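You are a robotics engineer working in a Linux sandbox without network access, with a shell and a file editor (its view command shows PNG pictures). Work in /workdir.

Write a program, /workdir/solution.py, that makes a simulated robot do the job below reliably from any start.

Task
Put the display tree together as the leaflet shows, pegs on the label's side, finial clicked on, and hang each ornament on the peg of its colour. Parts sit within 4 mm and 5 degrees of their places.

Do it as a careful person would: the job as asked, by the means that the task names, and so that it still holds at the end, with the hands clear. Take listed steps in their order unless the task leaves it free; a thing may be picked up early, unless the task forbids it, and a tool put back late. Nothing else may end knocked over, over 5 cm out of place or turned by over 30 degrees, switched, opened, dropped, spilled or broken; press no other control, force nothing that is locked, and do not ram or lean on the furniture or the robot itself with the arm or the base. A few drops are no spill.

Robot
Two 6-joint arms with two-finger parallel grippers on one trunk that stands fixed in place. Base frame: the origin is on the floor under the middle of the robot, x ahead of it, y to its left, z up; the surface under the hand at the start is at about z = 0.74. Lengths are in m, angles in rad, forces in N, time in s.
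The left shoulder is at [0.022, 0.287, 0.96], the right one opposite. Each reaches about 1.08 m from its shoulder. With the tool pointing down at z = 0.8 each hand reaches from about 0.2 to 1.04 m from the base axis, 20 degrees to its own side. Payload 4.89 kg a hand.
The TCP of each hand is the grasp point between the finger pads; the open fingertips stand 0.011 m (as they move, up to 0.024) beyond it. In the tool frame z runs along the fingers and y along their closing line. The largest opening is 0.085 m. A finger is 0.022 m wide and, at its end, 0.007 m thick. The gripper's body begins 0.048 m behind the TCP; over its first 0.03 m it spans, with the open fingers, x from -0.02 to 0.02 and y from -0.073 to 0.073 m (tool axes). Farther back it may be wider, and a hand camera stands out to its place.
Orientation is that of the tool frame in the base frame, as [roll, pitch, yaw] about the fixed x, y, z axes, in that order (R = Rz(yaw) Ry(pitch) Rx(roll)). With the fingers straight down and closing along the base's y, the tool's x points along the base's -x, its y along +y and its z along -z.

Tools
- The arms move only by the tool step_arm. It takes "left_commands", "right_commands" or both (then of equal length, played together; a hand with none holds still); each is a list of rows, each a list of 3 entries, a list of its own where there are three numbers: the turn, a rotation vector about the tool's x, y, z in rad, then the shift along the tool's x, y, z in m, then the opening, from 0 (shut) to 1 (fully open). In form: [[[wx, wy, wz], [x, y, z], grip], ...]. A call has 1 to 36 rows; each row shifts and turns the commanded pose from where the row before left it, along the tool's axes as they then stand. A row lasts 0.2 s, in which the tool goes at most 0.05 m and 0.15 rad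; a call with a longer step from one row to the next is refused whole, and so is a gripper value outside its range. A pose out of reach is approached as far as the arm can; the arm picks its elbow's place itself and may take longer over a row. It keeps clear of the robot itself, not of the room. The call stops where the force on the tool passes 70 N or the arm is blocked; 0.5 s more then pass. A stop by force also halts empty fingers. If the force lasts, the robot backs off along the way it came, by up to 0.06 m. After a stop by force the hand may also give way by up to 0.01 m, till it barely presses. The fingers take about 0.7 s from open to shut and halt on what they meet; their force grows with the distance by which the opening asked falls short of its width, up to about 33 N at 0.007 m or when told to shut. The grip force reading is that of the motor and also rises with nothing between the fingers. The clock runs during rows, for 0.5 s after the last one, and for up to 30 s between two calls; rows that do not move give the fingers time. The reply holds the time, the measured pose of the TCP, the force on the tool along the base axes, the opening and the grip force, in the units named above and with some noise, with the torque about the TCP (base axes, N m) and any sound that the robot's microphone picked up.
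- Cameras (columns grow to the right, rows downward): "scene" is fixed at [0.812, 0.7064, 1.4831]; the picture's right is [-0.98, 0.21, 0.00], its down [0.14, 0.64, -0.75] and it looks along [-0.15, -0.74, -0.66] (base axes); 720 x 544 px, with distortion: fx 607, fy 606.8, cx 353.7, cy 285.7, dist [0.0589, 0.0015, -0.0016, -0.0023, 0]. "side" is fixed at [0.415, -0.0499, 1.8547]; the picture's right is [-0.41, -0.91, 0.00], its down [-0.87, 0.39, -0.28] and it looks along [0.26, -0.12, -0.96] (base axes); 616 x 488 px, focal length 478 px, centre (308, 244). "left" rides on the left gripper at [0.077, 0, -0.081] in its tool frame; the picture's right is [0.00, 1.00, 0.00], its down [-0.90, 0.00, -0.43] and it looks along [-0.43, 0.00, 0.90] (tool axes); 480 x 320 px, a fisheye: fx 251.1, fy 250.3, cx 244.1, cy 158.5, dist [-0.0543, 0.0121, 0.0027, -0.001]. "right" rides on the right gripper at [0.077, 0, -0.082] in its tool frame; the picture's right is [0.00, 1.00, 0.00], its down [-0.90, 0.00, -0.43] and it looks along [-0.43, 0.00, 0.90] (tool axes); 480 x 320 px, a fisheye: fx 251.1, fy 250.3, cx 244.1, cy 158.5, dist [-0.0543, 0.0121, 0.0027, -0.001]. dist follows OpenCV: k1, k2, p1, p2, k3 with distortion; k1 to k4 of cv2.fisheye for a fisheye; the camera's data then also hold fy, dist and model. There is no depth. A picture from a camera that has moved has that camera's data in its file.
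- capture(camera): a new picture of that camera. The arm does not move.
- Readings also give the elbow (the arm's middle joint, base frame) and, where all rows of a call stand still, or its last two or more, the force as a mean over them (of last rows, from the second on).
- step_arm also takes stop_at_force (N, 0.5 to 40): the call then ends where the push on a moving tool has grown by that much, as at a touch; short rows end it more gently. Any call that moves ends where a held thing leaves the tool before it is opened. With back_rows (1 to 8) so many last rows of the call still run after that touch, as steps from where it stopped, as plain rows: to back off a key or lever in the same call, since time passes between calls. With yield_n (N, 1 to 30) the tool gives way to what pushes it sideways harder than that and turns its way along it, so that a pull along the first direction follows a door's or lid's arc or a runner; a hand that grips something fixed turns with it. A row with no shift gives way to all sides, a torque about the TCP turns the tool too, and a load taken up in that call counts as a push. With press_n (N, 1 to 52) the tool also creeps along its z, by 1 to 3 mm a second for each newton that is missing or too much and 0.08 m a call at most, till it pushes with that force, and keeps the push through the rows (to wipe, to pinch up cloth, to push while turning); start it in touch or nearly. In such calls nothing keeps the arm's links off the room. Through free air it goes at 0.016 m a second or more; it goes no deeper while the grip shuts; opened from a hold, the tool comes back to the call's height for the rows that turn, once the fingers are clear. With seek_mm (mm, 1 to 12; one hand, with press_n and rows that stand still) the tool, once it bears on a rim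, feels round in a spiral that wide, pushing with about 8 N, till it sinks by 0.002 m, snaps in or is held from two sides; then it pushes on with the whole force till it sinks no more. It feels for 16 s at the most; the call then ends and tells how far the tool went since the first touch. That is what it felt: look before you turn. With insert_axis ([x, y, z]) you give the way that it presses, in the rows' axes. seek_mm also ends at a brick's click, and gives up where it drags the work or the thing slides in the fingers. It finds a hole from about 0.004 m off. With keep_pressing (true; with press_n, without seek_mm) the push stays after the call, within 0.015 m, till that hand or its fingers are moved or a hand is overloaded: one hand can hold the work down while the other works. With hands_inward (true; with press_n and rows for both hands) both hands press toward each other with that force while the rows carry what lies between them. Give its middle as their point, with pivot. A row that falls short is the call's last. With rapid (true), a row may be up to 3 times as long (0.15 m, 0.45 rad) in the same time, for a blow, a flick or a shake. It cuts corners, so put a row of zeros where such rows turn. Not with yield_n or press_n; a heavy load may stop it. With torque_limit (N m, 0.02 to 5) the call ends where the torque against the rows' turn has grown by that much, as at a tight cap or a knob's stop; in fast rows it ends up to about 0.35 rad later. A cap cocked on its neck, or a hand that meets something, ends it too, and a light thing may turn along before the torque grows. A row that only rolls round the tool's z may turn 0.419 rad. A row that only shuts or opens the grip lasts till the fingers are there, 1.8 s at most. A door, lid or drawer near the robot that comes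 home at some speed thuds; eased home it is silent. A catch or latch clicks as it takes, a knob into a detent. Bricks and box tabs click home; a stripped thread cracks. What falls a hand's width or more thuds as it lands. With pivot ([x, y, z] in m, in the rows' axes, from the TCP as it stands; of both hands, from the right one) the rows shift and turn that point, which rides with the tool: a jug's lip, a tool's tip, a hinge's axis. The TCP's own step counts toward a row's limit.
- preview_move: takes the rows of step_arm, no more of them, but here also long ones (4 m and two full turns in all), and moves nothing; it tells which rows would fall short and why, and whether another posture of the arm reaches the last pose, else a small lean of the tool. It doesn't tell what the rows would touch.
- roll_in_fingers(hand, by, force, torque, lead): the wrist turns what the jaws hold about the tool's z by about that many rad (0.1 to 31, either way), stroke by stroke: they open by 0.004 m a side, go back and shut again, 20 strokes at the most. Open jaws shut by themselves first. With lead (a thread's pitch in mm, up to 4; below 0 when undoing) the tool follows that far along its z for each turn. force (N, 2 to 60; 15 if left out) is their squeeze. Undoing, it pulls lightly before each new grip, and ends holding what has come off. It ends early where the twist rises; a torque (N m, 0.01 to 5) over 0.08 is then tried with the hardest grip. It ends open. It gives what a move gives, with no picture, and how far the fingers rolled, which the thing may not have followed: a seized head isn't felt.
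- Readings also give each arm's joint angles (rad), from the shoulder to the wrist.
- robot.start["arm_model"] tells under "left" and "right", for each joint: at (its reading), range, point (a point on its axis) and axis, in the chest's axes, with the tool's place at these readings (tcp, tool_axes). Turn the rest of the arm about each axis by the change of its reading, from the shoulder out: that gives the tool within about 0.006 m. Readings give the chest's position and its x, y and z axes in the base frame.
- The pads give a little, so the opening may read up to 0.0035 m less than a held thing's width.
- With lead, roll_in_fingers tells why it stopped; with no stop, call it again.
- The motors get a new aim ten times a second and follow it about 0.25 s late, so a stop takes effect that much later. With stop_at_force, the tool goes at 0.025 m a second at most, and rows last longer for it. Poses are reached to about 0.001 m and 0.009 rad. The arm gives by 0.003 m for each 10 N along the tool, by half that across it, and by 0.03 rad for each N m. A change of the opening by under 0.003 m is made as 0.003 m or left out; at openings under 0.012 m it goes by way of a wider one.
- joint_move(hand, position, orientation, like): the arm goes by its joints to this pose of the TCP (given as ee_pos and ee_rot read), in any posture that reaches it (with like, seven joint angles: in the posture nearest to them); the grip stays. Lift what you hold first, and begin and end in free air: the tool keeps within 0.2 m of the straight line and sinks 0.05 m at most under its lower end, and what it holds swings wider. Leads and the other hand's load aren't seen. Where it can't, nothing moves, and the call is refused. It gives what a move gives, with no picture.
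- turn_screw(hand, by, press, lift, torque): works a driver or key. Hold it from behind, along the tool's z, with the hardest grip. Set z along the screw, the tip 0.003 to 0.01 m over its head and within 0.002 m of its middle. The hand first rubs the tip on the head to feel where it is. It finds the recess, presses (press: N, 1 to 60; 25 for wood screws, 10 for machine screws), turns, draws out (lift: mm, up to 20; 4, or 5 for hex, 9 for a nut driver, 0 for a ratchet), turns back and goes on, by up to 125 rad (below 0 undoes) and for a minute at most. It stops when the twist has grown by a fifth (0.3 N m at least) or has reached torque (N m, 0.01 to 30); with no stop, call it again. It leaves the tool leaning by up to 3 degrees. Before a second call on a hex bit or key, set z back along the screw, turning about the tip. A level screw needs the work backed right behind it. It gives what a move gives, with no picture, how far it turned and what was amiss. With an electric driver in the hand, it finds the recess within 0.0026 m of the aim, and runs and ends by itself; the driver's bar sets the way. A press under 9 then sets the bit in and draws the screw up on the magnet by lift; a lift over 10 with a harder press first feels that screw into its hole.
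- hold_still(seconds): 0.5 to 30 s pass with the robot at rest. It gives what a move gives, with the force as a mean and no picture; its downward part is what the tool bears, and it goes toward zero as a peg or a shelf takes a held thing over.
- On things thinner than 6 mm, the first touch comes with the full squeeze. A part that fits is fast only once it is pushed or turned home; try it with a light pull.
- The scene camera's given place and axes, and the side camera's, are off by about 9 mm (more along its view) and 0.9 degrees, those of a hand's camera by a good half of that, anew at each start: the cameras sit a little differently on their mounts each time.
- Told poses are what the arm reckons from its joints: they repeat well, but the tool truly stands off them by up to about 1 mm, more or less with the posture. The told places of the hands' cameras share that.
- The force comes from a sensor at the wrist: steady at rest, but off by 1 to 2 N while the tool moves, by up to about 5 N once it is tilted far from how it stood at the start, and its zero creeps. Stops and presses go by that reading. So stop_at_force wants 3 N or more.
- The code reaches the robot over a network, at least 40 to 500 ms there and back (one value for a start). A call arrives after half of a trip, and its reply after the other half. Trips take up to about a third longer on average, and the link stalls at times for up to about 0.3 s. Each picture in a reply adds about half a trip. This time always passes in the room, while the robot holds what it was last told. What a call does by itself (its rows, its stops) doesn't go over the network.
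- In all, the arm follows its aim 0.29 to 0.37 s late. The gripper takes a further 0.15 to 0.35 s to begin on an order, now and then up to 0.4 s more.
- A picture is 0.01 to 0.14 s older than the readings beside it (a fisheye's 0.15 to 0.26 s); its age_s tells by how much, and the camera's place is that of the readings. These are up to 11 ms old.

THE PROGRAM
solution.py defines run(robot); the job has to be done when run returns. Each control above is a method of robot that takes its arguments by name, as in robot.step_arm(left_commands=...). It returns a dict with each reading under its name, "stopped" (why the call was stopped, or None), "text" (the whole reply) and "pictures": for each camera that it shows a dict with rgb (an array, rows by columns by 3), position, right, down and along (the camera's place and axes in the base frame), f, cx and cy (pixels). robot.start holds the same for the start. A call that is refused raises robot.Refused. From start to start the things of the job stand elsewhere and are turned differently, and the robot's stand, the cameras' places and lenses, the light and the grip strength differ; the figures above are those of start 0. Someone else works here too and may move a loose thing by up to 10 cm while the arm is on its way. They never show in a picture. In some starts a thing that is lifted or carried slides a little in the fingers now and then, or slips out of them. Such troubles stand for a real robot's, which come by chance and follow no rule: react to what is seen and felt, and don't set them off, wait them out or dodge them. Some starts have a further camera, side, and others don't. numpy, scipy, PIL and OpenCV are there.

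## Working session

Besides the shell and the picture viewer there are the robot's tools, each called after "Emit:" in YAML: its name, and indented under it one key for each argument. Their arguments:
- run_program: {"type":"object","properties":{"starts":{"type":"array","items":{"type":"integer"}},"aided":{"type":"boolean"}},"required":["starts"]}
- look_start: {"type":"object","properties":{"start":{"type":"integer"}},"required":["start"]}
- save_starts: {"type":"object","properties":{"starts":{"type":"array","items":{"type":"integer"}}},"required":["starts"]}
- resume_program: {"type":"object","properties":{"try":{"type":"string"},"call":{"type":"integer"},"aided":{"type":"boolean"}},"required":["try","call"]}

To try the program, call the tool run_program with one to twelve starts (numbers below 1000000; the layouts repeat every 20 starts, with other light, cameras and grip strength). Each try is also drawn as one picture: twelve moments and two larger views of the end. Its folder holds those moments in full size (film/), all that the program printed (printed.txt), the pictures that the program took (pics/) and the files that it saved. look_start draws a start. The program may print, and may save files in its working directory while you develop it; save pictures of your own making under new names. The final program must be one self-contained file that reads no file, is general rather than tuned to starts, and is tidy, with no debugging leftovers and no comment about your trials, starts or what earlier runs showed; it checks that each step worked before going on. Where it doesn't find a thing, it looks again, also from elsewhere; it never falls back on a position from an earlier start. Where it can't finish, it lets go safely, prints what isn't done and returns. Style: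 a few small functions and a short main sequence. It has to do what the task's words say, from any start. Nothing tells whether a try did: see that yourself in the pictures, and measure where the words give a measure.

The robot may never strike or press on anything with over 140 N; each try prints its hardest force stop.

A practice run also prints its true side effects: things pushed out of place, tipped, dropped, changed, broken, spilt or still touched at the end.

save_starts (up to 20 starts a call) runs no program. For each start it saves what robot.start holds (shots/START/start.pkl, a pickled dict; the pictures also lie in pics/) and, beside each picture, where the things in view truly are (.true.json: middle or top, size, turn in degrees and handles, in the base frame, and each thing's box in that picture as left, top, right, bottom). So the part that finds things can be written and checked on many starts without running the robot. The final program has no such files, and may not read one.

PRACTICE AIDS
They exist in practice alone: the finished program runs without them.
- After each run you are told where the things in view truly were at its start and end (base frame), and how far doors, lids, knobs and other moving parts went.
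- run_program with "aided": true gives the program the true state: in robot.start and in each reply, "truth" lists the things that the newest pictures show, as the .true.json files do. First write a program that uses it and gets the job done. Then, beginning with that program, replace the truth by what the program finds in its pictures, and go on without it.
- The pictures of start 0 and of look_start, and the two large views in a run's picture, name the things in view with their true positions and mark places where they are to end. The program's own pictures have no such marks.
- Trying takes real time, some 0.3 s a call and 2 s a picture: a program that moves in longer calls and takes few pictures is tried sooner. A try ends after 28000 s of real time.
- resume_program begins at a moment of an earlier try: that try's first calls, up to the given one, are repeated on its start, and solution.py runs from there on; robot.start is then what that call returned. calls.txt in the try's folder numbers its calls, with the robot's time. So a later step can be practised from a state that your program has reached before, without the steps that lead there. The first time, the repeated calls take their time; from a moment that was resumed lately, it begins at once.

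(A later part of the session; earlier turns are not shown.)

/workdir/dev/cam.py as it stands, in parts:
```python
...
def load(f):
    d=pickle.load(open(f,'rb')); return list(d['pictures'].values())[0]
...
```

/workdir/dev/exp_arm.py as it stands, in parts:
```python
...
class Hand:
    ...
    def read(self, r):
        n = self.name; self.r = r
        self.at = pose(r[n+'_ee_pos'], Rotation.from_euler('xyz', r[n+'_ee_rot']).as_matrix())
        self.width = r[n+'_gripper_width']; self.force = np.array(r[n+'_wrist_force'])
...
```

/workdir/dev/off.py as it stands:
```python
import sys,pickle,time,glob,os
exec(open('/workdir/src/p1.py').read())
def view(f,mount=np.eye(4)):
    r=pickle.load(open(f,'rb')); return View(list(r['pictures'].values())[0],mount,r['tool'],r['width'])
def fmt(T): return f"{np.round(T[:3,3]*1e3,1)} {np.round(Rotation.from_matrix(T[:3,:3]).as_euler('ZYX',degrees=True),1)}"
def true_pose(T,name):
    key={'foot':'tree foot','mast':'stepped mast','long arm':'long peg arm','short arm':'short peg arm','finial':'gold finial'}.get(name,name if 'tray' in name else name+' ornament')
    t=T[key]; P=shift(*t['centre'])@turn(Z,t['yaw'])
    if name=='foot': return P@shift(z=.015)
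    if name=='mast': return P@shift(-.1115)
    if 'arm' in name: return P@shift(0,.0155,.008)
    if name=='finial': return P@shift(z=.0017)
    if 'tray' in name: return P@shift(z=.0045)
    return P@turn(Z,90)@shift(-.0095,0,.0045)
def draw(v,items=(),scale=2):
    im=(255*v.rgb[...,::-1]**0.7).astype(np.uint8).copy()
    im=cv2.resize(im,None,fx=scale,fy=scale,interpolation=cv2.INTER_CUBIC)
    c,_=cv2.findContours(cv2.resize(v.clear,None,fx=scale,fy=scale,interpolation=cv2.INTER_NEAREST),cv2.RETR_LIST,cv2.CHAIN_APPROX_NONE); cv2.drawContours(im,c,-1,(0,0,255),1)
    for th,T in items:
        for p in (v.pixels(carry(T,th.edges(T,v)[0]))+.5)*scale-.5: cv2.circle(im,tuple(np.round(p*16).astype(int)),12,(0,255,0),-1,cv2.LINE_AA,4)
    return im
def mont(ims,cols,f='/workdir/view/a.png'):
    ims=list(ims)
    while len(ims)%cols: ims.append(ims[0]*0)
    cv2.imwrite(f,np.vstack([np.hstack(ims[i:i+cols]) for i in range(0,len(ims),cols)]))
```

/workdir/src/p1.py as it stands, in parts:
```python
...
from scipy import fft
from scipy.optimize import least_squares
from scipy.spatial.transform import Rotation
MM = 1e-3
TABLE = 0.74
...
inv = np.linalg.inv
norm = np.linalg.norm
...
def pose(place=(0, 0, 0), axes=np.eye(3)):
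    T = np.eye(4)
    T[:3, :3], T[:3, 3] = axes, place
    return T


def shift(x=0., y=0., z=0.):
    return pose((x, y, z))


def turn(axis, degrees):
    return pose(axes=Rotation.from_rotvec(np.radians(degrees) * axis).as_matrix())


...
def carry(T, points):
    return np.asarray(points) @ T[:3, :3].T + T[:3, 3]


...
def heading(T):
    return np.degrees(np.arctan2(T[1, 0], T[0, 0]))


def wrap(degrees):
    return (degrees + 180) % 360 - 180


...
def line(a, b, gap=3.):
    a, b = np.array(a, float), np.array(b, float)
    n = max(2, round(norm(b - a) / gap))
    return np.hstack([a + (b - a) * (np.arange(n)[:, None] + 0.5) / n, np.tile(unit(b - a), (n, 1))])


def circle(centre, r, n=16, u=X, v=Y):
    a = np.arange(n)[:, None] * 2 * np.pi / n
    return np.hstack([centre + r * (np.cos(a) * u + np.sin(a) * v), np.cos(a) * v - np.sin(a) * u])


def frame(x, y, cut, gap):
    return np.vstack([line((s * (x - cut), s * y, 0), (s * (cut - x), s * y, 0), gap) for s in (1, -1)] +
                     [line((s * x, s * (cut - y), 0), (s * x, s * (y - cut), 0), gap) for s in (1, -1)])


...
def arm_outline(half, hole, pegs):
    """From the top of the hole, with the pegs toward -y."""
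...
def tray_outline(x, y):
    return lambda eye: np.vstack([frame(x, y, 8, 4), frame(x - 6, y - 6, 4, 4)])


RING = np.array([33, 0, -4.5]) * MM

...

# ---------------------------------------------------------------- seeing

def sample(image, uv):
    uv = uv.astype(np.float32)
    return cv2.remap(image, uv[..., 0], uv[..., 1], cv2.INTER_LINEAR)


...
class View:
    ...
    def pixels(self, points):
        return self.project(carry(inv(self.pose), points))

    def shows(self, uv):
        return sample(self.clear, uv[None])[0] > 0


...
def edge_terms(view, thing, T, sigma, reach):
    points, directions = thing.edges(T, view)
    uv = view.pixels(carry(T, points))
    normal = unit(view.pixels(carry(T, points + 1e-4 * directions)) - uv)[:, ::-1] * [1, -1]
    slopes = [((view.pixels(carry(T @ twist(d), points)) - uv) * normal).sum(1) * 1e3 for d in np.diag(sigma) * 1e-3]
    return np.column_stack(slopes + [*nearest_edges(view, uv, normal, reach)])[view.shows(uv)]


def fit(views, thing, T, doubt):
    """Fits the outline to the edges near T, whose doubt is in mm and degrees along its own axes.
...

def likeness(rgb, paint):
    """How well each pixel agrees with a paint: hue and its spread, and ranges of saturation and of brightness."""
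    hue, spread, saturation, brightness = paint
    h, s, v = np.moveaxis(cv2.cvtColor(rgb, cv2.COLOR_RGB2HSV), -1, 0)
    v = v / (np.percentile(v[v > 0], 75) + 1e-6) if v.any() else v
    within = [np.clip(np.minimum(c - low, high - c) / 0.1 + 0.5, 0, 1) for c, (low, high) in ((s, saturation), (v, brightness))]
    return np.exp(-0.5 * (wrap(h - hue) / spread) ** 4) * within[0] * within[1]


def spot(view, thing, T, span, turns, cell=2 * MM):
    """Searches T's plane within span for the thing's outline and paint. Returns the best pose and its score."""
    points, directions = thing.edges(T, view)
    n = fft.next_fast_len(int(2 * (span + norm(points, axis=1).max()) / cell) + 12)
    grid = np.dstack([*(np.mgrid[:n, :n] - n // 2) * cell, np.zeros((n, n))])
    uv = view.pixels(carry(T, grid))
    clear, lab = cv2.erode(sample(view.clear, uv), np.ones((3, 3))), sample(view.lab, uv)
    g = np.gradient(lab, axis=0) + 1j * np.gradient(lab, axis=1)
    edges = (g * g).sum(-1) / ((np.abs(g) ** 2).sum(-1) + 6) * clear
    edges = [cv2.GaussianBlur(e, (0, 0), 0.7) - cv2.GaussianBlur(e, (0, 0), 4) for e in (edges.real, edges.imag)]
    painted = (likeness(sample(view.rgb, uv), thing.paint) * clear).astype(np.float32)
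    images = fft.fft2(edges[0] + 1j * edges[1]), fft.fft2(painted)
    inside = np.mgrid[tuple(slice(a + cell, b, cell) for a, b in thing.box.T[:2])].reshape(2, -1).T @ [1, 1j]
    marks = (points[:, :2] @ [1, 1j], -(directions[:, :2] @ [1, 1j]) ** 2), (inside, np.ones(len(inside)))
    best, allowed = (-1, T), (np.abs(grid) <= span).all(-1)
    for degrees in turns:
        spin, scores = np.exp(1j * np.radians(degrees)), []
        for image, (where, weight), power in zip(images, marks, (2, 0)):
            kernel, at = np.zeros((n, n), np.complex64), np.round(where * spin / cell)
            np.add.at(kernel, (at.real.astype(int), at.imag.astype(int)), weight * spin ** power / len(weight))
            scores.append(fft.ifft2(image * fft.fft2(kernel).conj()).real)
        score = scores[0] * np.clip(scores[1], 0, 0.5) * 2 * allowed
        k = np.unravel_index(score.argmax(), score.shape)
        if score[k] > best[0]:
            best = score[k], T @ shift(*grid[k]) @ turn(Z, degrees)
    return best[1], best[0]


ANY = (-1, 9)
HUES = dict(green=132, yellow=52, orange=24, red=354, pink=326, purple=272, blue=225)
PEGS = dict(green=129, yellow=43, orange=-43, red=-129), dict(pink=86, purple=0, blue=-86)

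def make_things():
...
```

View /workdir/view/a.png

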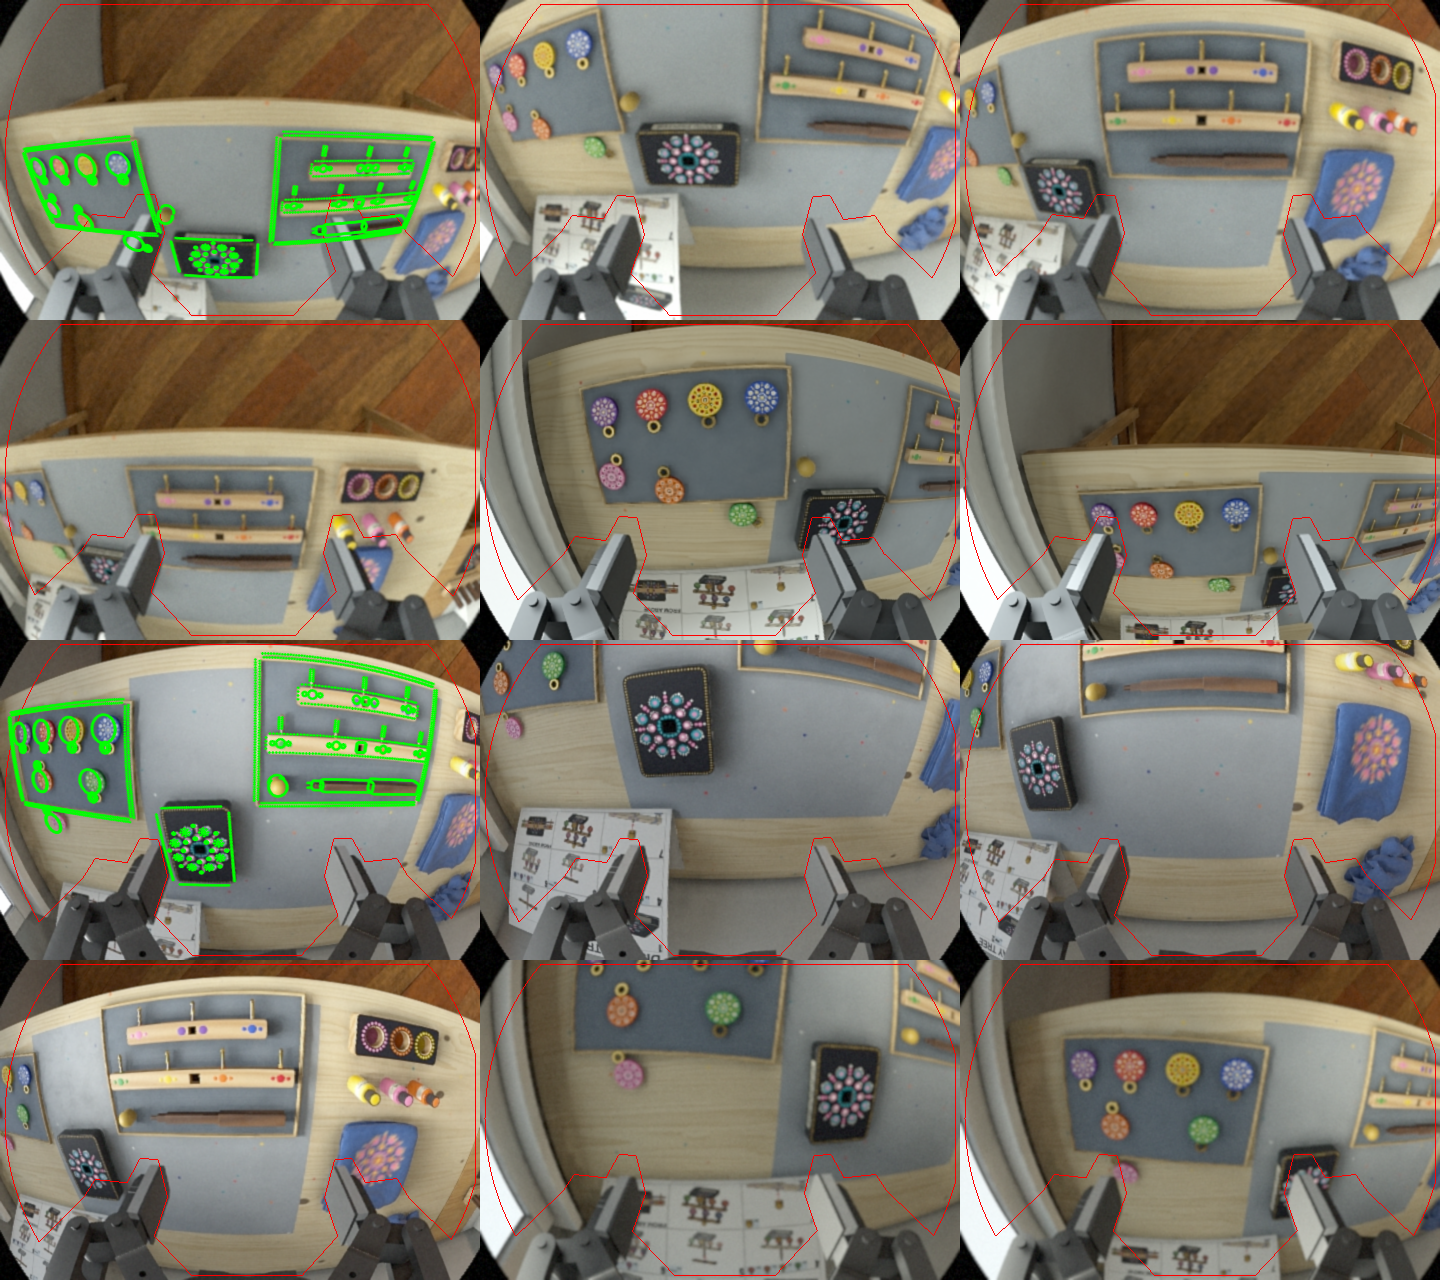

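```bash
cd /workdir && cat > /tmp/t.py <<'E'
exec(open('/workdir/dev/off.py').read())
from multiprocessing import Pool
th=make_things()
def job(s):
    d=f'/workdir/runs/011_start{s}'; T=pickle.load(open(d+'/truth.pkl','rb')); out=[]
    for n in 'sl0 sl1 sl2 sl3 sr0 sr1'.split():
        v=view(f'{d}/{n}.pkl')
        for k,t in th.items():
            if (k in HUES or k=='ornament tray')!=(n[1]=='r') and k not in('foot','finial'): continue
            turns={'foot':range(0,180,5),'finial':[0]}.get(k,range(0,360,15) if k in HUES else range(-110,-69,2))
            t0=time.time(); C=shift(v.pose[0,3]+.15,v.pose[1,3],TABLE+t.rest*MM)
            P,sc=spot(v,t,C,.28,turns,2.5*MM); G=true_pose(T,k)
            e=norm((P-G)[:2,3]); a=wrap(heading(P)-heading(G)); a=0 if k=='finial' else wrap(2*a)/2 if k=='foot' else a
            out.append((s,n,k,sc,e,a,time.time()-t0))
    return out
if __name__=='__main__':
    R=sum(Pool(2).map(job,range(20,30)),[]); pickle.dump(R,open('/tmp/R.pkl','wb'))
    for k in th:
        r=[x for x in R if x[2]==k]; good=[x for x in r if x[4]<.02]; bad=[x for x in r if x[4]>=.02]
        best=[max([x for x in r if x[0]==s],key=lambda x:x[3]) for s in range(20,30)]
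        print(k,'best/start',np.round(sorted(b[3] for b in best),2),'err',round(max(b[4] for b in best)*1e3),'ang',round(max(abs(b[5]) for b in best)),'bad',np.round(sorted([x[3] for x in bad])[-3:],2),'t %.2f'%np.mean([x[6] for x in r]))
    for s in range(20,30): print(pickle.load(open(f'/workdir/runs/011_start{s}/truth.pkl','rb')).get('leaflet'))
E
time OMP_NUM_THREADS=1 python /tmp/t.py
```

```text
foot best/start [0.25 0.27 0.31 0.31 0.31 0.33 0.34 0.34 0.35 0.35] err 12 ang 2 bad [0.12 0.13 0.13] t 0.11
mast best/start [0.22 0.23 0.24 0.25 0.25 0.26 0.26 0.27 0.27 0.27] err 16 ang 2 bad [0.19 0.2  0.21] t 0.12
long arm best/start [0.33 0.4  0.41 0.41 0.43 0.43 0.45 0.46 0.46 0.47] err 17 ang 1 bad [0.12 0.12 0.3 ] t 0.09
short arm best/start [0.4  0.46 0.46 0.47 0.49 0.5  0.5  0.5  0.51 0.52] err 20 ang 1 bad [0.35 0.36 0.4 ] t 0.07
finial best/start [0.62 0.62 0.63 0.63 0.64 0.65 0.66 0.66 0.66 0.67] err 528 ang 0 bad [0.61 0.62 0.62] t 0.02
stick tray best/start [0.21 0.24 0.26 0.27 0.27 0.28 0.29 0.29 0.31 0.33] err 237 ang 2 bad [0.28 0.29 0.29] t 0.12
ornament tray best/start [0.21 0.22 0.24 0.24 0.24 0.25 0.26 0.29 0.3  0.31] err 14 ang 1 bad [0.17 0.2 ] t 0.12
green best/start [0.   0.01 0.02 0.1  0.11 0.13 0.13 0.13 0.18 0.2 ] err 11 ang 10 bad [] t 0.06
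yellow best/start [0.51 0.52 0.53 0.53 0.54 0.55 0.55 0.56 0.58 0.58] err 7 ang 8 bad [0.28 0.28 0.3 ] t 0.06
orange best/start [0.54 0.54 0.56 0.56 0.57 0.58 0.58 0.59 0.6  0.61] err 284 ang 179 bad [0.59 0.6  0.61] t 0.05
red best/start [0.28 0.28 0.29 0.34 0.36 0.37 0.48 0.52 0.55 0.6 ] err 142 ang 88 bad [0.5  0.55 0.6 ] t 0.05
pink best/start [0.33 0.42 0.42 0.43 0.48 0.53 0.55 0.55 0.62 0.63] err 11 ang 6 bad [0.] t 0.05
purple best/start [0.16 0.16 0.17 0.18 0.2  0.21 0.22 0.23 0.24 0.36] err 11 ang 8 bad [0.   0.01 0.01] t 0.05
blue best/start [0.35 0.44 0.44 0.49 0.49 0.49 0.5  0.5  0.51 0.53] err 11 ang 8 bad [0.02 0.03 0.19] t 0.05
{'name': 'leaflet', 'centre': [1.079, -0.342, 0.873], 'size': [0.42, 0.193, 0.265], 'yaw': -83.0, 'tilt': 0, 'foot_top_z': [0.74, 1.005]}
{'name': 'leaflet', 'centre': [1.035, -0.338, 0.873], 'size': [0.42, 0.193, 0.265], 'yaw': -100.0, 'tilt': 0, 'foot_top_z': [0.74, 1.005]}
{'name': 'leaflet', 'centre': [1.056, -0.341, 0.873], 'size': [0.42, 0.193, 0.265], 'yaw': -86.0, 'tilt': 0, 'foot_top_z': [0.74, 1.005]}
{'name': 'leaflet', 'centre': [1.112, -0.332, 0.873], 'size': [0.42, 0.193, 0.265], 'yaw': -94.0, 'tilt': 0, 'foot_top_z': [0.74, 1.005]}
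{'name': 'leaflet', 'centre': [1.139, -0.4, 0.873], 'size': [0.42, 0.193, 0.265], 'yaw': -93.0, 'tilt': 0, 'foot_top_z': [0.74, 1.005]}
{'name': 'leaflet', 'centre': [1.115, -0.388, 0.873], 'size': [0.42, 0.193, 0.265], 'yaw': -80.0, 'tilt': 0, 'foot_top_z': [0.74, 1.005]}
{'name': 'leaflet', 'centre': [1.137, -0.332, 0.873], 'size': [0.42, 0.193, 0.265], 'yaw': -84.0, 'tilt': 0, 'foot_top_z': [0.74, 1.005]}
{'name': 'leaflet', 'centre': [0.987, -0.394, 0.873], 'size': [0.42, 0.193, 0.265], 'yaw': -81.0, 'tilt': 0, 'foot_top_z': [0.74, 1.005]}
{'name': 'leaflet', 'centre': [1.057, -0.353, 0.873], 'size': [0.42, 0.193, 0.265], 'yaw': -89.0, 'tilt': 0, 'foot_top_z': [0.74, 1.005]}
{'name': 'leaflet', 'centre': [0.983, -0.428, 0.873], 'size': [0.42, 0.193, 0.265], 'yaw': -86.0, 'tilt': 0, 'foot_top_z': [0.74, 1.005]}
real	0m20.625s
user	0m33.067s
sys	0m1.242s
```

```bash
cd /workdir && cat > /tmp/t.py <<'E'
exec(open('/workdir/dev/off.py').read())
th=make_things(); S={}
g=np.mgrid[-20:21:2,-20:21:2].reshape(2,-1).T; g=g[norm(g,axis=1)<=19]; disc=np.c_[g,0*g[:,0]]*MM
def col(v,P,pts):
    uv=v.pixels(carry(P,pts))
    if not v.shows(uv).all(): return None
    return sample(v.rgb,uv[None])[0].mean(0)
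for s in range(20,30):
    d=f'/workdir/runs/011_start{s}'; T=pickle.load(open(d+'/truth.pkl','rb'))
    for n in 'sl0 sl1 sl2 sl3 sr0 sr1 cr0 cr2 cl0'.split():
        v=view(f'{d}/{n}.pkl'); ref=np.percentile(v.rgb.max(-1)[v.clear>0],75)
        for k in list(HUES)+['finial','mast','long arm','foot','wood','mat','leaf']:
            if k in th:
                t=th[k]; old=t.paint; t.paint=(0,999,ANY,ANY); G=true_pose(T,k)
                if not v.shows(v.pixels(G[None,:3,3])).all(): continue
                P,sc=spot(v,t,G,.014,[0]); t.paint=old
                pts=disc if k in HUES else disc*.45 if k=='finial' else disc*[2,.2,1]+[.06,0,0] if k=='mast' else disc*[.5,.3,1]+[.085,0,0] if k=='long arm' else disc*.3+[.07,0,0]
            elif k=='wood': P=true_pose(T,'ornament tray')@shift(.19,0); pts=disc*.3
            elif k=='mat': P=true_pose(T,'stick tray')@shift(-.05,.16); pts=disc
            else: P=shift(*T['leaflet']['centre'])@turn(Z,T['leaflet']['yaw'])@shift(-.15,-.096+.012,-.133+.025); pts=disc*[2,.2,1]
            c=col(v,P,pts)
            if c is not None: S.setdefault(k,[]).append([*cv2.cvtColor(c[None,None],cv2.COLOR_RGB2HSV)[0,0],c.max()/ref])
for k,a in S.items():
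    a=np.array(a); h0=np.median(a[:,0]) if k!='red' else 0; h=h0+wrap(a[:,0]-h0)
    print(k,len(a),'hue',np.round(np.percentile(h,[0,10,50,90,100])),'sat',np.round(np.percentile(a[:,1],[0,10,50,90,100]),2),'rel',np.round(np.percentile(a[:,3],[0,50,100]),2))
E
python /tmp/t.py
```

```text
green 63 hue [ 90.  92.  97. 104. 124.] sat [0.22 0.35 0.43 0.48 0.51] rel [0.64 1.08 1.34]
yellow 49 hue [40. 42. 44. 45. 58.] sat [0.4  0.64 0.76 0.8  0.82] rel [0.94 1.12 1.43]
red 45 hue [ 9. 11. 14. 15. 16.] sat [0.32 0.5  0.57 0.61 0.64] rel [0.92 1.18 1.51]
pink 45 hue [305. 330. 337. 343. 375.] sat [0.1  0.29 0.33 0.36 0.37] rel [0.72 1.07 1.36]
purple 29 hue [277. 285. 297. 312. 317.] sat [0.16 0.17 0.18 0.23 0.24] rel [0.61 0.83 1.06]
blue 54 hue [209. 219. 223. 228. 229.] sat [0.19 0.22 0.27 0.33 0.36] rel [0.84 1.04 1.29]
finial 71 hue [42. 43. 45. 48. 52.] sat [0.39 0.54 0.62 0.67 0.7 ] rel [0.66 1.14 1.78]
mast 42 hue [23. 24. 26. 27. 28.] sat [0.31 0.37 0.46 0.52 0.55] rel [0.2  0.53 0.68]
long arm 55 hue [35. 36. 38. 42. 44.] sat [0.27 0.33 0.39 0.45 0.49] rel [1.04 1.21 1.7 ]
foot 48 hue [ 40.  54. 220. 244. 376.] sat [0.01 0.07 0.14 0.24 0.35] rel [0.1  0.17 0.51]
wood 28 hue [37. 39. 42. 46. 47.] sat [0.29 0.33 0.37 0.4  0.43] rel [0.47 0.72 1.02]
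mat 65 hue [ 77. 119. 184. 196. 201.] sat [0.02 0.03 0.07 0.12 0.13] rel [0.4  0.95 1.16]
leaf 39 hue [29. 38. 46. 59. 66.] sat [0.02 0.06 0.12 0.19 0.21] rel [0.73 1.02 1.37]
orange 55 hue [21. 22. 24. 27. 42.] sat [0.33 0.52 0.6  0.66 0.69] rel [0.78 1.13 1.41]
```

```bash
cd /workdir && python - <<'E'
s=open('src/p1.py').read()
a=s.index("RING = np.array"); b=s.index("# ---------------------------------------------------------------- seeing")
s=s[:a]+'''def leaflet_outline(eye):
    """From the middle of the lower edge; the sheet leans toward y."""
    sides = [line((x, 0, 0), (x, 30, 60)) for x in (-210, 210)]
    return np.vstack(sides + [line((-210, 0, 0), (210, 0, 0), 5)])


class Thing:
    """A thing's looks and its pose as last seen.

    Its origin lies `rest` mm over the table; its paint shows at the points `on` and not at the points `off`.
    """

    def __init__(self, name, outline, rest, paint, on, off=None):
        self.name, self.outline, self.rest, self.paint = name, outline, rest * MM, paint
        self.patch = np.vstack([np.c_[rows[:, :3] * MM, np.full(len(rows), sign / len(rows))]
                                for sign, rows in ((1, on), (-1, off)) if rows is not None])
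        self.pose = None

    def edges(self, T, eye):
        rows = self.outline(carry(inv(T), eye) / MM)
        return rows[:, :3] * MM, rows[:, 3:]


RING = np.array([33, 0, -4.5]) * MM
PEGS = {'long arm': dict(green=129, yellow=43, orange=-43, red=-129), 'short arm': dict(pink=86, purple=0, blue=-86)}
HUES = dict(green=122, yellow=50, orange=25, red=358, pink=328, purple=274, blue=224)


def make_things():
    """A paint is a hue, its spread, a range of saturation and a range of brightness."""
    bright, O = (0.3, 9), np.zeros(3)
    wood, brown, black = (40, 14, (0.22, 0.6), bright), (22, 16, (0.22, 0.8), (-1, 0.8)), (0, 999, (-1, 9), (-1, 0.5))
    gold, white = (46, 10, (0.48, 9), bright), (0, 999, (-1, 0.24), (0.6, 9))
    paints = {name: (hue, 13 if hue < 60 or hue > 340 else 24, (0.45 if hue < 60 else 0.22, 9), bright) for name, hue in HUES.items()}
    beside = np.vstack([line((10, y, 0), (200, y, 0)) for y in (-18, 18)])
    things = [
        Thing('foot', foot_outline, 30, black, frame(72, 52, 0, 3)),
        Thing('mast', mast_outline, 15, brown, line(5 * X, 210 * X), beside),
        Thing('long arm', arm_outline(150, 8, PEGS['long arm'].values()), 21, paints['orange'], circle(-43 * X, 3)),
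        Thing('short arm', arm_outline(107, 5.8, PEGS['short arm'].values()), 21, paints['purple'], circle(16 * X, 3)),
        Thing('finial', finial_outline, 19, gold, circle(O, 9), circle(O, 21)),
        Thing('stick tray', tray_outline(165, 120), 9, wood, frame(162, 117, 0, 4), frame(153, 108, 0, 4)),
        Thing('ornament tray', tray_outline(165, 110), 9, wood, frame(162, 107, 0, 4), frame(153, 98, 0, 4)),
        Thing('leaflet', leaflet_outline, 0, white, line((-210, 10, 20), (210, 10, 20)), line((-210, -15, 0), (210, -15, 0)))]
    things += [Thing(name, ornament_outline, 12, paint, circle(O, 21.5, 48)) for name, paint in paints.items()]
    return {thing.name: thing for thing in things}


'''+s[b:s.index("def spot(")]+'''def spot(view, thing, T, span, turns, cell=2 * MM):
    """Searches T's plane within span for the thing's outline and paint. Returns the best pose and its score."""
    eye = carry(inv(T), view.pose[:3, 3])
    n = fft.next_fast_len(int(2 * (span + norm(thing.edges(T, view.pose[:3, 3])[0], axis=1).max()) / cell) + 16)
    grid = np.dstack([*(np.mgrid[:n, :n] - n // 2) * cell, np.zeros((n, n))])
    uv = view.pixels(carry(T, grid))
    clear, lab = cv2.erode(sample(view.clear, uv), np.ones((3, 3))), sample(view.lab, uv)
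    g = np.gradient(lab, axis=0) + 1j * np.gradient(lab, axis=1)
    edges = ((g * g).sum(-1) / ((np.abs(g) ** 2).sum(-1) + 6) * clear).astype(np.complex64)
    edges = fft.fft2(gaussian_filter(edges, 0.7) - gaussian_filter(edges, 4))
    painted = fft.fft2(sample(likeness(view, thing.paint), uv))

    def flat(points):
        return (eye + (points - eye) * eye[2] / (eye[2] - points[:, 2:]))[:, :2] @ [1, 1j] / cell

    def match(image, where, weights):
        kernel, at = np.zeros((n, n), np.complex64), np.round(where)
        np.add.at(kernel, (at.real.astype(int) % n, at.imag.astype(int) % n), weights)
        return fft.ifft2(image * fft.fft2(kernel).conj()).real

    best, allowed = (T, 0), (np.abs(grid) <= span).all(-1)
    for spin in (turn(Z, degrees) for degrees in turns):
        points, directions = (carry(spin, rows) for rows in thing.edges(T @ spin, view.pose[:3, 3]))
        along = np.exp(2j * np.angle(flat(points + 1e-4 * directions) - flat(points)))
        paint = match(painted, flat(carry(spin, thing.patch[:, :3])), thing.patch[:, 3])
        score = match(edges, flat(points), -along / len(points)) * np.clip(paint / 0.6, 0, 1) * allowed
        k = np.unravel_index(score.argmax(), score.shape)
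        if score[k] > best[1]:
            best = T @ shift(*grid[k]) @ spin, score[k]
    return best
'''
a=s.index("def likeness("); b=s.index("def spot(")
s=s[:a]+'''def likeness(view, paint):
    hue, spread, saturation, brightness = paint
    h, s, v = np.moveaxis(cv2.cvtColor(view.rgb, cv2.COLOR_RGB2HSV), -1, 0)
    v = v / np.percentile(v[view.clear > 0], 75)
    within = [np.clip(np.minimum(c - low, high - c) / 0.1 + 0.5, 0, 1) for c, (low, high) in ((s, saturation), (v, brightness))]
    return (np.exp(-0.5 * (wrap(h - hue) / spread) ** 4) * within[0] * within[1] * view.clear).astype(np.float32)


'''+s[b:]
s=s.replace("thing.edges(T, view)\n","thing.edges(T, view.pose[:3, 3])\n").replace("from scipy.optimize","from scipy.ndimage import gaussian_filter\nfrom scipy.optimize")
open('src/p1.py','w').write(s)
s=open('dev/off.py').read()
s=s.replace("th.edges(T,v)","th.edges(T,v.pose[:3,3])").replace("if 'tray' in name else name+","if 'tray' in name or name=='leaflet' else name+").replace("    if name=='mast'","    if name=='leaflet': return P@shift(0,-.096,-.133)\n    if name=='mast'")
open('dev/off.py','w').write(s)
E
cat > dev/t_spot.py <<'E'
exec(open('/workdir/dev/off.py').read())
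from multiprocessing import Pool
th=make_things()
def job(s):
    d=f'/workdir/runs/011_start{s}'; T=pickle.load(open(d+'/truth.pkl','rb')); out=[]
    for n in 'sl0 sl1 sl2 sl3 sr0 sr1'.split():
        v=view(f'{d}/{n}.pkl')
        for k,t in th.items():
            if (k in HUES or k=='ornament tray')!=(n[1]=='r') and k not in('foot','finial','leaflet'): continue
            turns={'foot':range(0,180,5),'finial':[0]}.get(k,range(0,360,15) if k in HUES else range(-110,-69,2))
            t0=time.time(); C=shift(v.pose[0,3]+.15,v.pose[1,3],TABLE+t.rest); span=.28
            if k=='leaflet': C=shift(.98,-.37,TABLE); span=.15
            P,sc=spot(v,t,C,span,turns,2.5*MM); G=true_pose(T,k)
            e=norm((P-G)[:2,3]); a=wrap(heading(P)-heading(G)); a=0 if k=='finial' else wrap(2*a)/2 if k=='foot' else a
            out.append((s,n,k,sc,e,a,time.time()-t0,np.round((P-G)[:2,3]*1e3)))
    return out
if __name__=='__main__':
    R=sum(Pool(2).map(job,range(20,30)),[]); pickle.dump(R,open('/tmp/R.pkl','wb'))
    for k in th:
        r=[x for x in R if x[2]==k]; bad=[x for x in r if x[4]>=.025]
        best=[max([x for x in r if x[0]==s],key=lambda x:x[3]) for s in range(20,30)]
        print(k,'best/start',np.round(sorted(b[3] for b in best),2),'err',round(max(b[4] for b in best)*1e3),'ang',round(max(abs(b[5]) for b in best)),'bad',[(x[0],x[1],round(float(x[3]),2)) for x in sorted(bad,key=lambda x:x[3])[-3:]],'t %.2f'%np.mean([x[6] for x in r]))
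        if k=='leaflet': print([(b[1],b[7].tolist()) for b in best])
E
time OMP_NUM_THREADS=1 python dev/t_spot.py
```

```text
foot best/start [0.25 0.27 0.31 0.31 0.31 0.33 0.34 0.34 0.35 0.35] err 12 ang 2 bad [(21, 'sr0', 0.11), (21, 'sr1', 0.12), (20, 'sr1', 0.13)] t 0.12
mast best/start [0.17 0.21 0.21 0.22 0.22 0.23 0.24 0.25 0.25 0.25] err 48 ang 2 bad [(21, 'sl2', 0.16), (23, 'sl2', 0.17), (20, 'sl2', 0.17)] t 0.14
long arm best/start [0.33 0.41 0.42 0.42 0.43 0.43 0.45 0.46 0.46 0.47] err 11 ang 1 bad [(29, 'sl2', 0.1), (28, 'sl2', 0.1), (26, 'sl0', 0.27)] t 0.08
short arm best/start [0.41 0.46 0.46 0.47 0.49 0.49 0.5  0.5  0.51 0.52] err 18 ang 1 bad [(29, 'sl2', 0.08), (28, 'sl2', 0.08), (23, 'sl2', 0.1)] t 0.08
finial best/start [0.59 0.6  0.62 0.63 0.63 0.63 0.64 0.64 0.67 0.72] err 10 ang 0 bad [(23, 'sl3', 0.42), (24, 'sl3', 0.45), (25, 'sl3', 0.46)] t 0.02
stick tray best/start [0.13 0.13 0.16 0.23 0.24 0.26 0.26 0.28 0.31 0.33] err 241 ang 2 bad [(22, 'sl0', 0.19), (22, 'sl3', 0.24), (22, 'sl1', 0.24)] t 0.11
ornament tray best/start [0.16 0.21 0.21 0.22 0.24 0.25 0.25 0.29 0.3  0.31] err 14 ang 1 bad [] t 0.11
leaflet best/start [0.19 0.2  0.22 0.23 0.25 0.26 0.26 0.28 0.33 0.37] err 25 ang 2 bad [(23, 'sr0', 0.17), (29, 'sr0', 0.2), (29, 'sl1', 0.25)] t 0.07
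[('sl1', [14.0, -1.0]), ('sl1', [-8.0, -11.0]), ('sl1', [-5.0, 8.0]), ('sl1', [4.0, 8.0]), ('sr0', [7.0, -5.0]), ('sl1', [7.0, -3.0]), ('sl1', [3.0, 5.0]), ('sl1', [0.0, -8.0]), ('sl1', [-1.0, 22.0]), ('sl1', [-2.0, -25.0])]
green best/start [0.47 0.5  0.5  0.52 0.52 0.54 0.54 0.55 0.56 0.56] err 11 ang 8 bad [] t 0.07
yellow best/start [0.46 0.46 0.48 0.48 0.5  0.5  0.51 0.52 0.54 0.57] err 9 ang 8 bad [(28, 'sr0', 0.1), (23, 'sr0', 0.1), (22, 'sr0', 0.12)] t 0.07
orange best/start [0.38 0.44 0.46 0.47 0.48 0.5  0.52 0.57 0.58 0.58] err 11 ang 10 bad [(24, 'sr1', 0.18)] t 0.06
red best/start [0.49 0.5  0.53 0.53 0.55 0.56 0.57 0.57 0.58 0.58] err 9 ang 6 bad [(21, 'sr0', 0.24), (22, 'sr0', 0.28), (28, 'sr0', 0.35)] t 0.06
pink best/start [0.48 0.49 0.49 0.5  0.52 0.53 0.58 0.59 0.59 0.61] err 13 ang 6 bad [(26, 'sr1', 0.09)] t 0.06
purple best/start [0.49 0.49 0.5  0.51 0.53 0.53 0.55 0.55 0.57 0.57] err 11 ang 9 bad [(22, 'sr0', 0.0), (28, 'sr0', 0.0), (27, 'sr0', 0.01)] t 0.07
blue best/start [0.43 0.43 0.47 0.47 0.47 0.48 0.49 0.5  0.5  0.51] err 13 ang 8 bad [(21, 'sr0', 0.1), (28, 'sr0', 0.24), (23, 'sr0', 0.26)] t 0.07
real	0m25.286s
user	0m40.264s
sys	0m1.533s
```

```bash
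cd /workdir && cat > /tmp/t.py <<'E'
exec(open('/workdir/dev/off.py').read())
th=make_things(); R=pickle.load(open('/tmp/R.pkl','rb'))
for k in ('stick tray','mast'):
  for s in range(20,30): print(k,s,[(x[1],round(float(x[3]),2),x[7].tolist()) for x in R if x[0]==s and x[2]==k and x[3]>.08])
ims=[]
for s,n in ((22,'sl3'),(20,'sl3'),(23,'sl2'),(25,'sl2')):
    d=f'/workdir/runs/011_start{s}'; T=pickle.load(open(d+'/truth.pkl','rb')); v=view(f'{d}/{n}.pkl')
    it=[]
    for k in ('stick tray','mast'):
        P,sc=spot(v,th[k],true_pose(T,k),.02,range(-4,5)); P,q=fit([v],th[k],P,(3,3,3,.2,.2,1)); it.append((th[k],P)); print(s,k,sc,q,fmt(P),fmt(true_pose(T,k)))
    ims.append(draw(v,it,2)[:480,160:900])
print(T['stick tray'],T['ornament tray'])
mont(ims,2)
E
python /tmp/t.py
```

```text
stick tray 20 [('sl0', 0.26, [8.0, -2.0]), ('sl1', 0.09, [8.0, -1.0]), ('sl2', 0.17, [8.0, 0.0]), ('sl3', 0.28, [8.0, 0.0])]
stick tray 21 [('sl0', 0.28, [-7.0, 6.0]), ('sl1', 0.09, [225.0, -1.0]), ('sl2', 0.13, [130.0, 4.0]), ('sl3', 0.33, [-7.0, 4.0])]
stick tray 22 [('sl0', 0.19, [-23.0, -526.0]), ('sl1', 0.24, [239.0, -19.0]), ('sl2', 0.19, [237.0, -8.0]), ('sl3', 0.24, [230.0, -8.0])]
stick tray 23 [('sl0', 0.15, [-11.0, -10.0]), ('sl1', 0.16, [237.0, -40.0]), ('sl2', 0.15, [236.0, -22.0]), ('sl3', 0.12, [-11.0, 5.0])]
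stick tray 24 [('sl0', 0.11, [-62.0, -2.0]), ('sl1', 0.11, [-5.0, -2.0]), ('sl2', 0.13, [231.0, -6.0]), ('sl3', 0.09, [143.0, -3.0])]
stick tray 25 [('sl0', 0.13, [6.0, -5.0]), ('sl1', 0.09, [238.0, -2.0]), ('sl2', 0.13, [238.0, 0.0]), ('sl3', 0.13, [3.0, -2.0])]
stick tray 26 [('sl0', 0.19, [9.0, -4.0]), ('sl1', 0.24, [11.0, 1.0]), ('sl2', 0.26, [8.0, 1.0]), ('sl3', 0.15, [6.0, -2.0])]
stick tray 27 [('sl0', 0.19, [2.0, -2.0]), ('sl1', 0.17, [237.0, -150.0]), ('sl2', 0.17, [235.0, -9.0]), ('sl3', 0.23, [-2.0, 3.0])]
stick tray 28 [('sl0', 0.26, [2.0, 0.0]), ('sl1', 0.1, [241.0, 22.0]), ('sl2', 0.12, [239.0, 28.0]), ('sl3', 0.15, [-1.0, 18.0])]
stick tray 29 [('sl0', 0.31, [-6.0, 1.0]), ('sl2', 0.11, [134.0, 3.0]), ('sl3', 0.3, [-4.0, 1.0])]
mast 20 [('sl0', 0.1, [-239.0, -219.0]), ('sl1', 0.08, [1.0, -81.0]), ('sl2', 0.17, [4.0, 48.0]), ('sl3', 0.15, [22.0, 15.0])]
mast 21 [('sl0', 0.14, [-277.0, -573.0]), ('sl2', 0.16, [-12.0, 24.0]), ('sl3', 0.25, [-7.0, 12.0])]
mast 22 [('sl0', 0.09, [-261.0, -563.0]), ('sl2', 0.17, [-1.0, 12.0]), ('sl3', 0.22, [-3.0, 2.0])]
mast 23 [('sl0', 0.15, [-258.0, -618.0]), ('sl1', 0.09, [242.0, -636.0]), ('sl2', 0.17, [4.0, 50.0]), ('sl3', 0.22, [-6.0, 2.0])]
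mast 24 [('sl0', 0.09, [-275.0, -117.0]), ('sl1', 0.08, [-3.0, -68.0]), ('sl2', 0.23, [-0.0, 2.0]), ('sl3', 0.2, [-8.0, 2.0])]
mast 25 [('sl0', 0.16, [-269.0, -136.0]), ('sl1', 0.09, [9.0, -60.0]), ('sl2', 0.24, [3.0, 10.0]), ('sl3', 0.18, [4.0, -2.0])]
mast 26 [('sl0', 0.15, [-274.0, -499.0]), ('sl2', 0.21, [8.0, 14.0]), ('sl3', 0.13, [-274.0, -369.0])]
mast 27 [('sl0', 0.08, [-1.0, -75.0]), ('sl2', 0.14, [-2.0, 13.0]), ('sl3', 0.25, [-2.0, -2.0])]
mast 28 [('sl0', 0.13, [4.0, -49.0]), ('sl1', 0.09, [1.0, -50.0]), ('sl2', 0.17, [1.0, 16.0]), ('sl3', 0.21, [-1.0, 3.0])]
mast 29 [('sl0', 0.17, [-4.0, -19.0]), ('sl2', 0.2, [-9.0, 19.0]), ('sl3', 0.25, [-4.0, 1.0])]
22 stick tray 0.18286708 0.8445692883895131 [616.7 222.4 741.6] [-88.6  -0.1  -0.1] [617.  221.  748.5] [-88.   0.   0.]
22 mast 0.25060058 0.7568903767323795 [690.4 369.6 753.4] [-88.6   0.    0. ] [692.1 363.4 755. ] [-88.   0.   0.]
20 stick tray 0.2661467 0.7460159829172951 [651.  184.3 748.5] [-91.4   0.    0.1] [643.  185.  748.5] [-92.   0.   0.]
20 mast 0.23022504 0.771827408806186 [733.8 321.4 756.1] [-91.3   0.   -0. ] [726.9 322.4 755. ] [-92.   0.   0.]
23 stick tray 0.10265416 0.6718685826253609 [673.1 226.  749.9] [-89.5  -0.    0. ] [670.  225.  748.5] [-90.   0.   0.]
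23 mast 0.26426804 0.6190422732586495 [756.1 362.9 752.9] [-89.9   0.    0. ] [750.  365.5 755. ] [-90.   0.   0.]
25 stick tray 0.1455269 0.6516628373163962 [735.2 162.  749.3] [-89.3   0.   -0. ] [726.  159.  748.5] [-89.   0.   0.]
25 mast 0.28059778 0.7258753454265725 [810.  294.4 753.2] [-89.4   0.    0. ] [803.1 299.5 755. ] [-89.   0.   0.]
{'name': 'stick tray', 'centre': [0.726, 0.159, 0.744], 'size': [0.33, 0.24, 0.009], 'yaw': -89.0, 'tilt': 0, 'foot_top_z': [0.74, 0.749]} {'name': 'ornament tray', 'centre': [0.715, -0.375, 0.744], 'size': [0.33, 0.22, 0.009], 'yaw': -90.0, 'tilt': 0, 'foot_top_z': [0.74, 0.749]}
```

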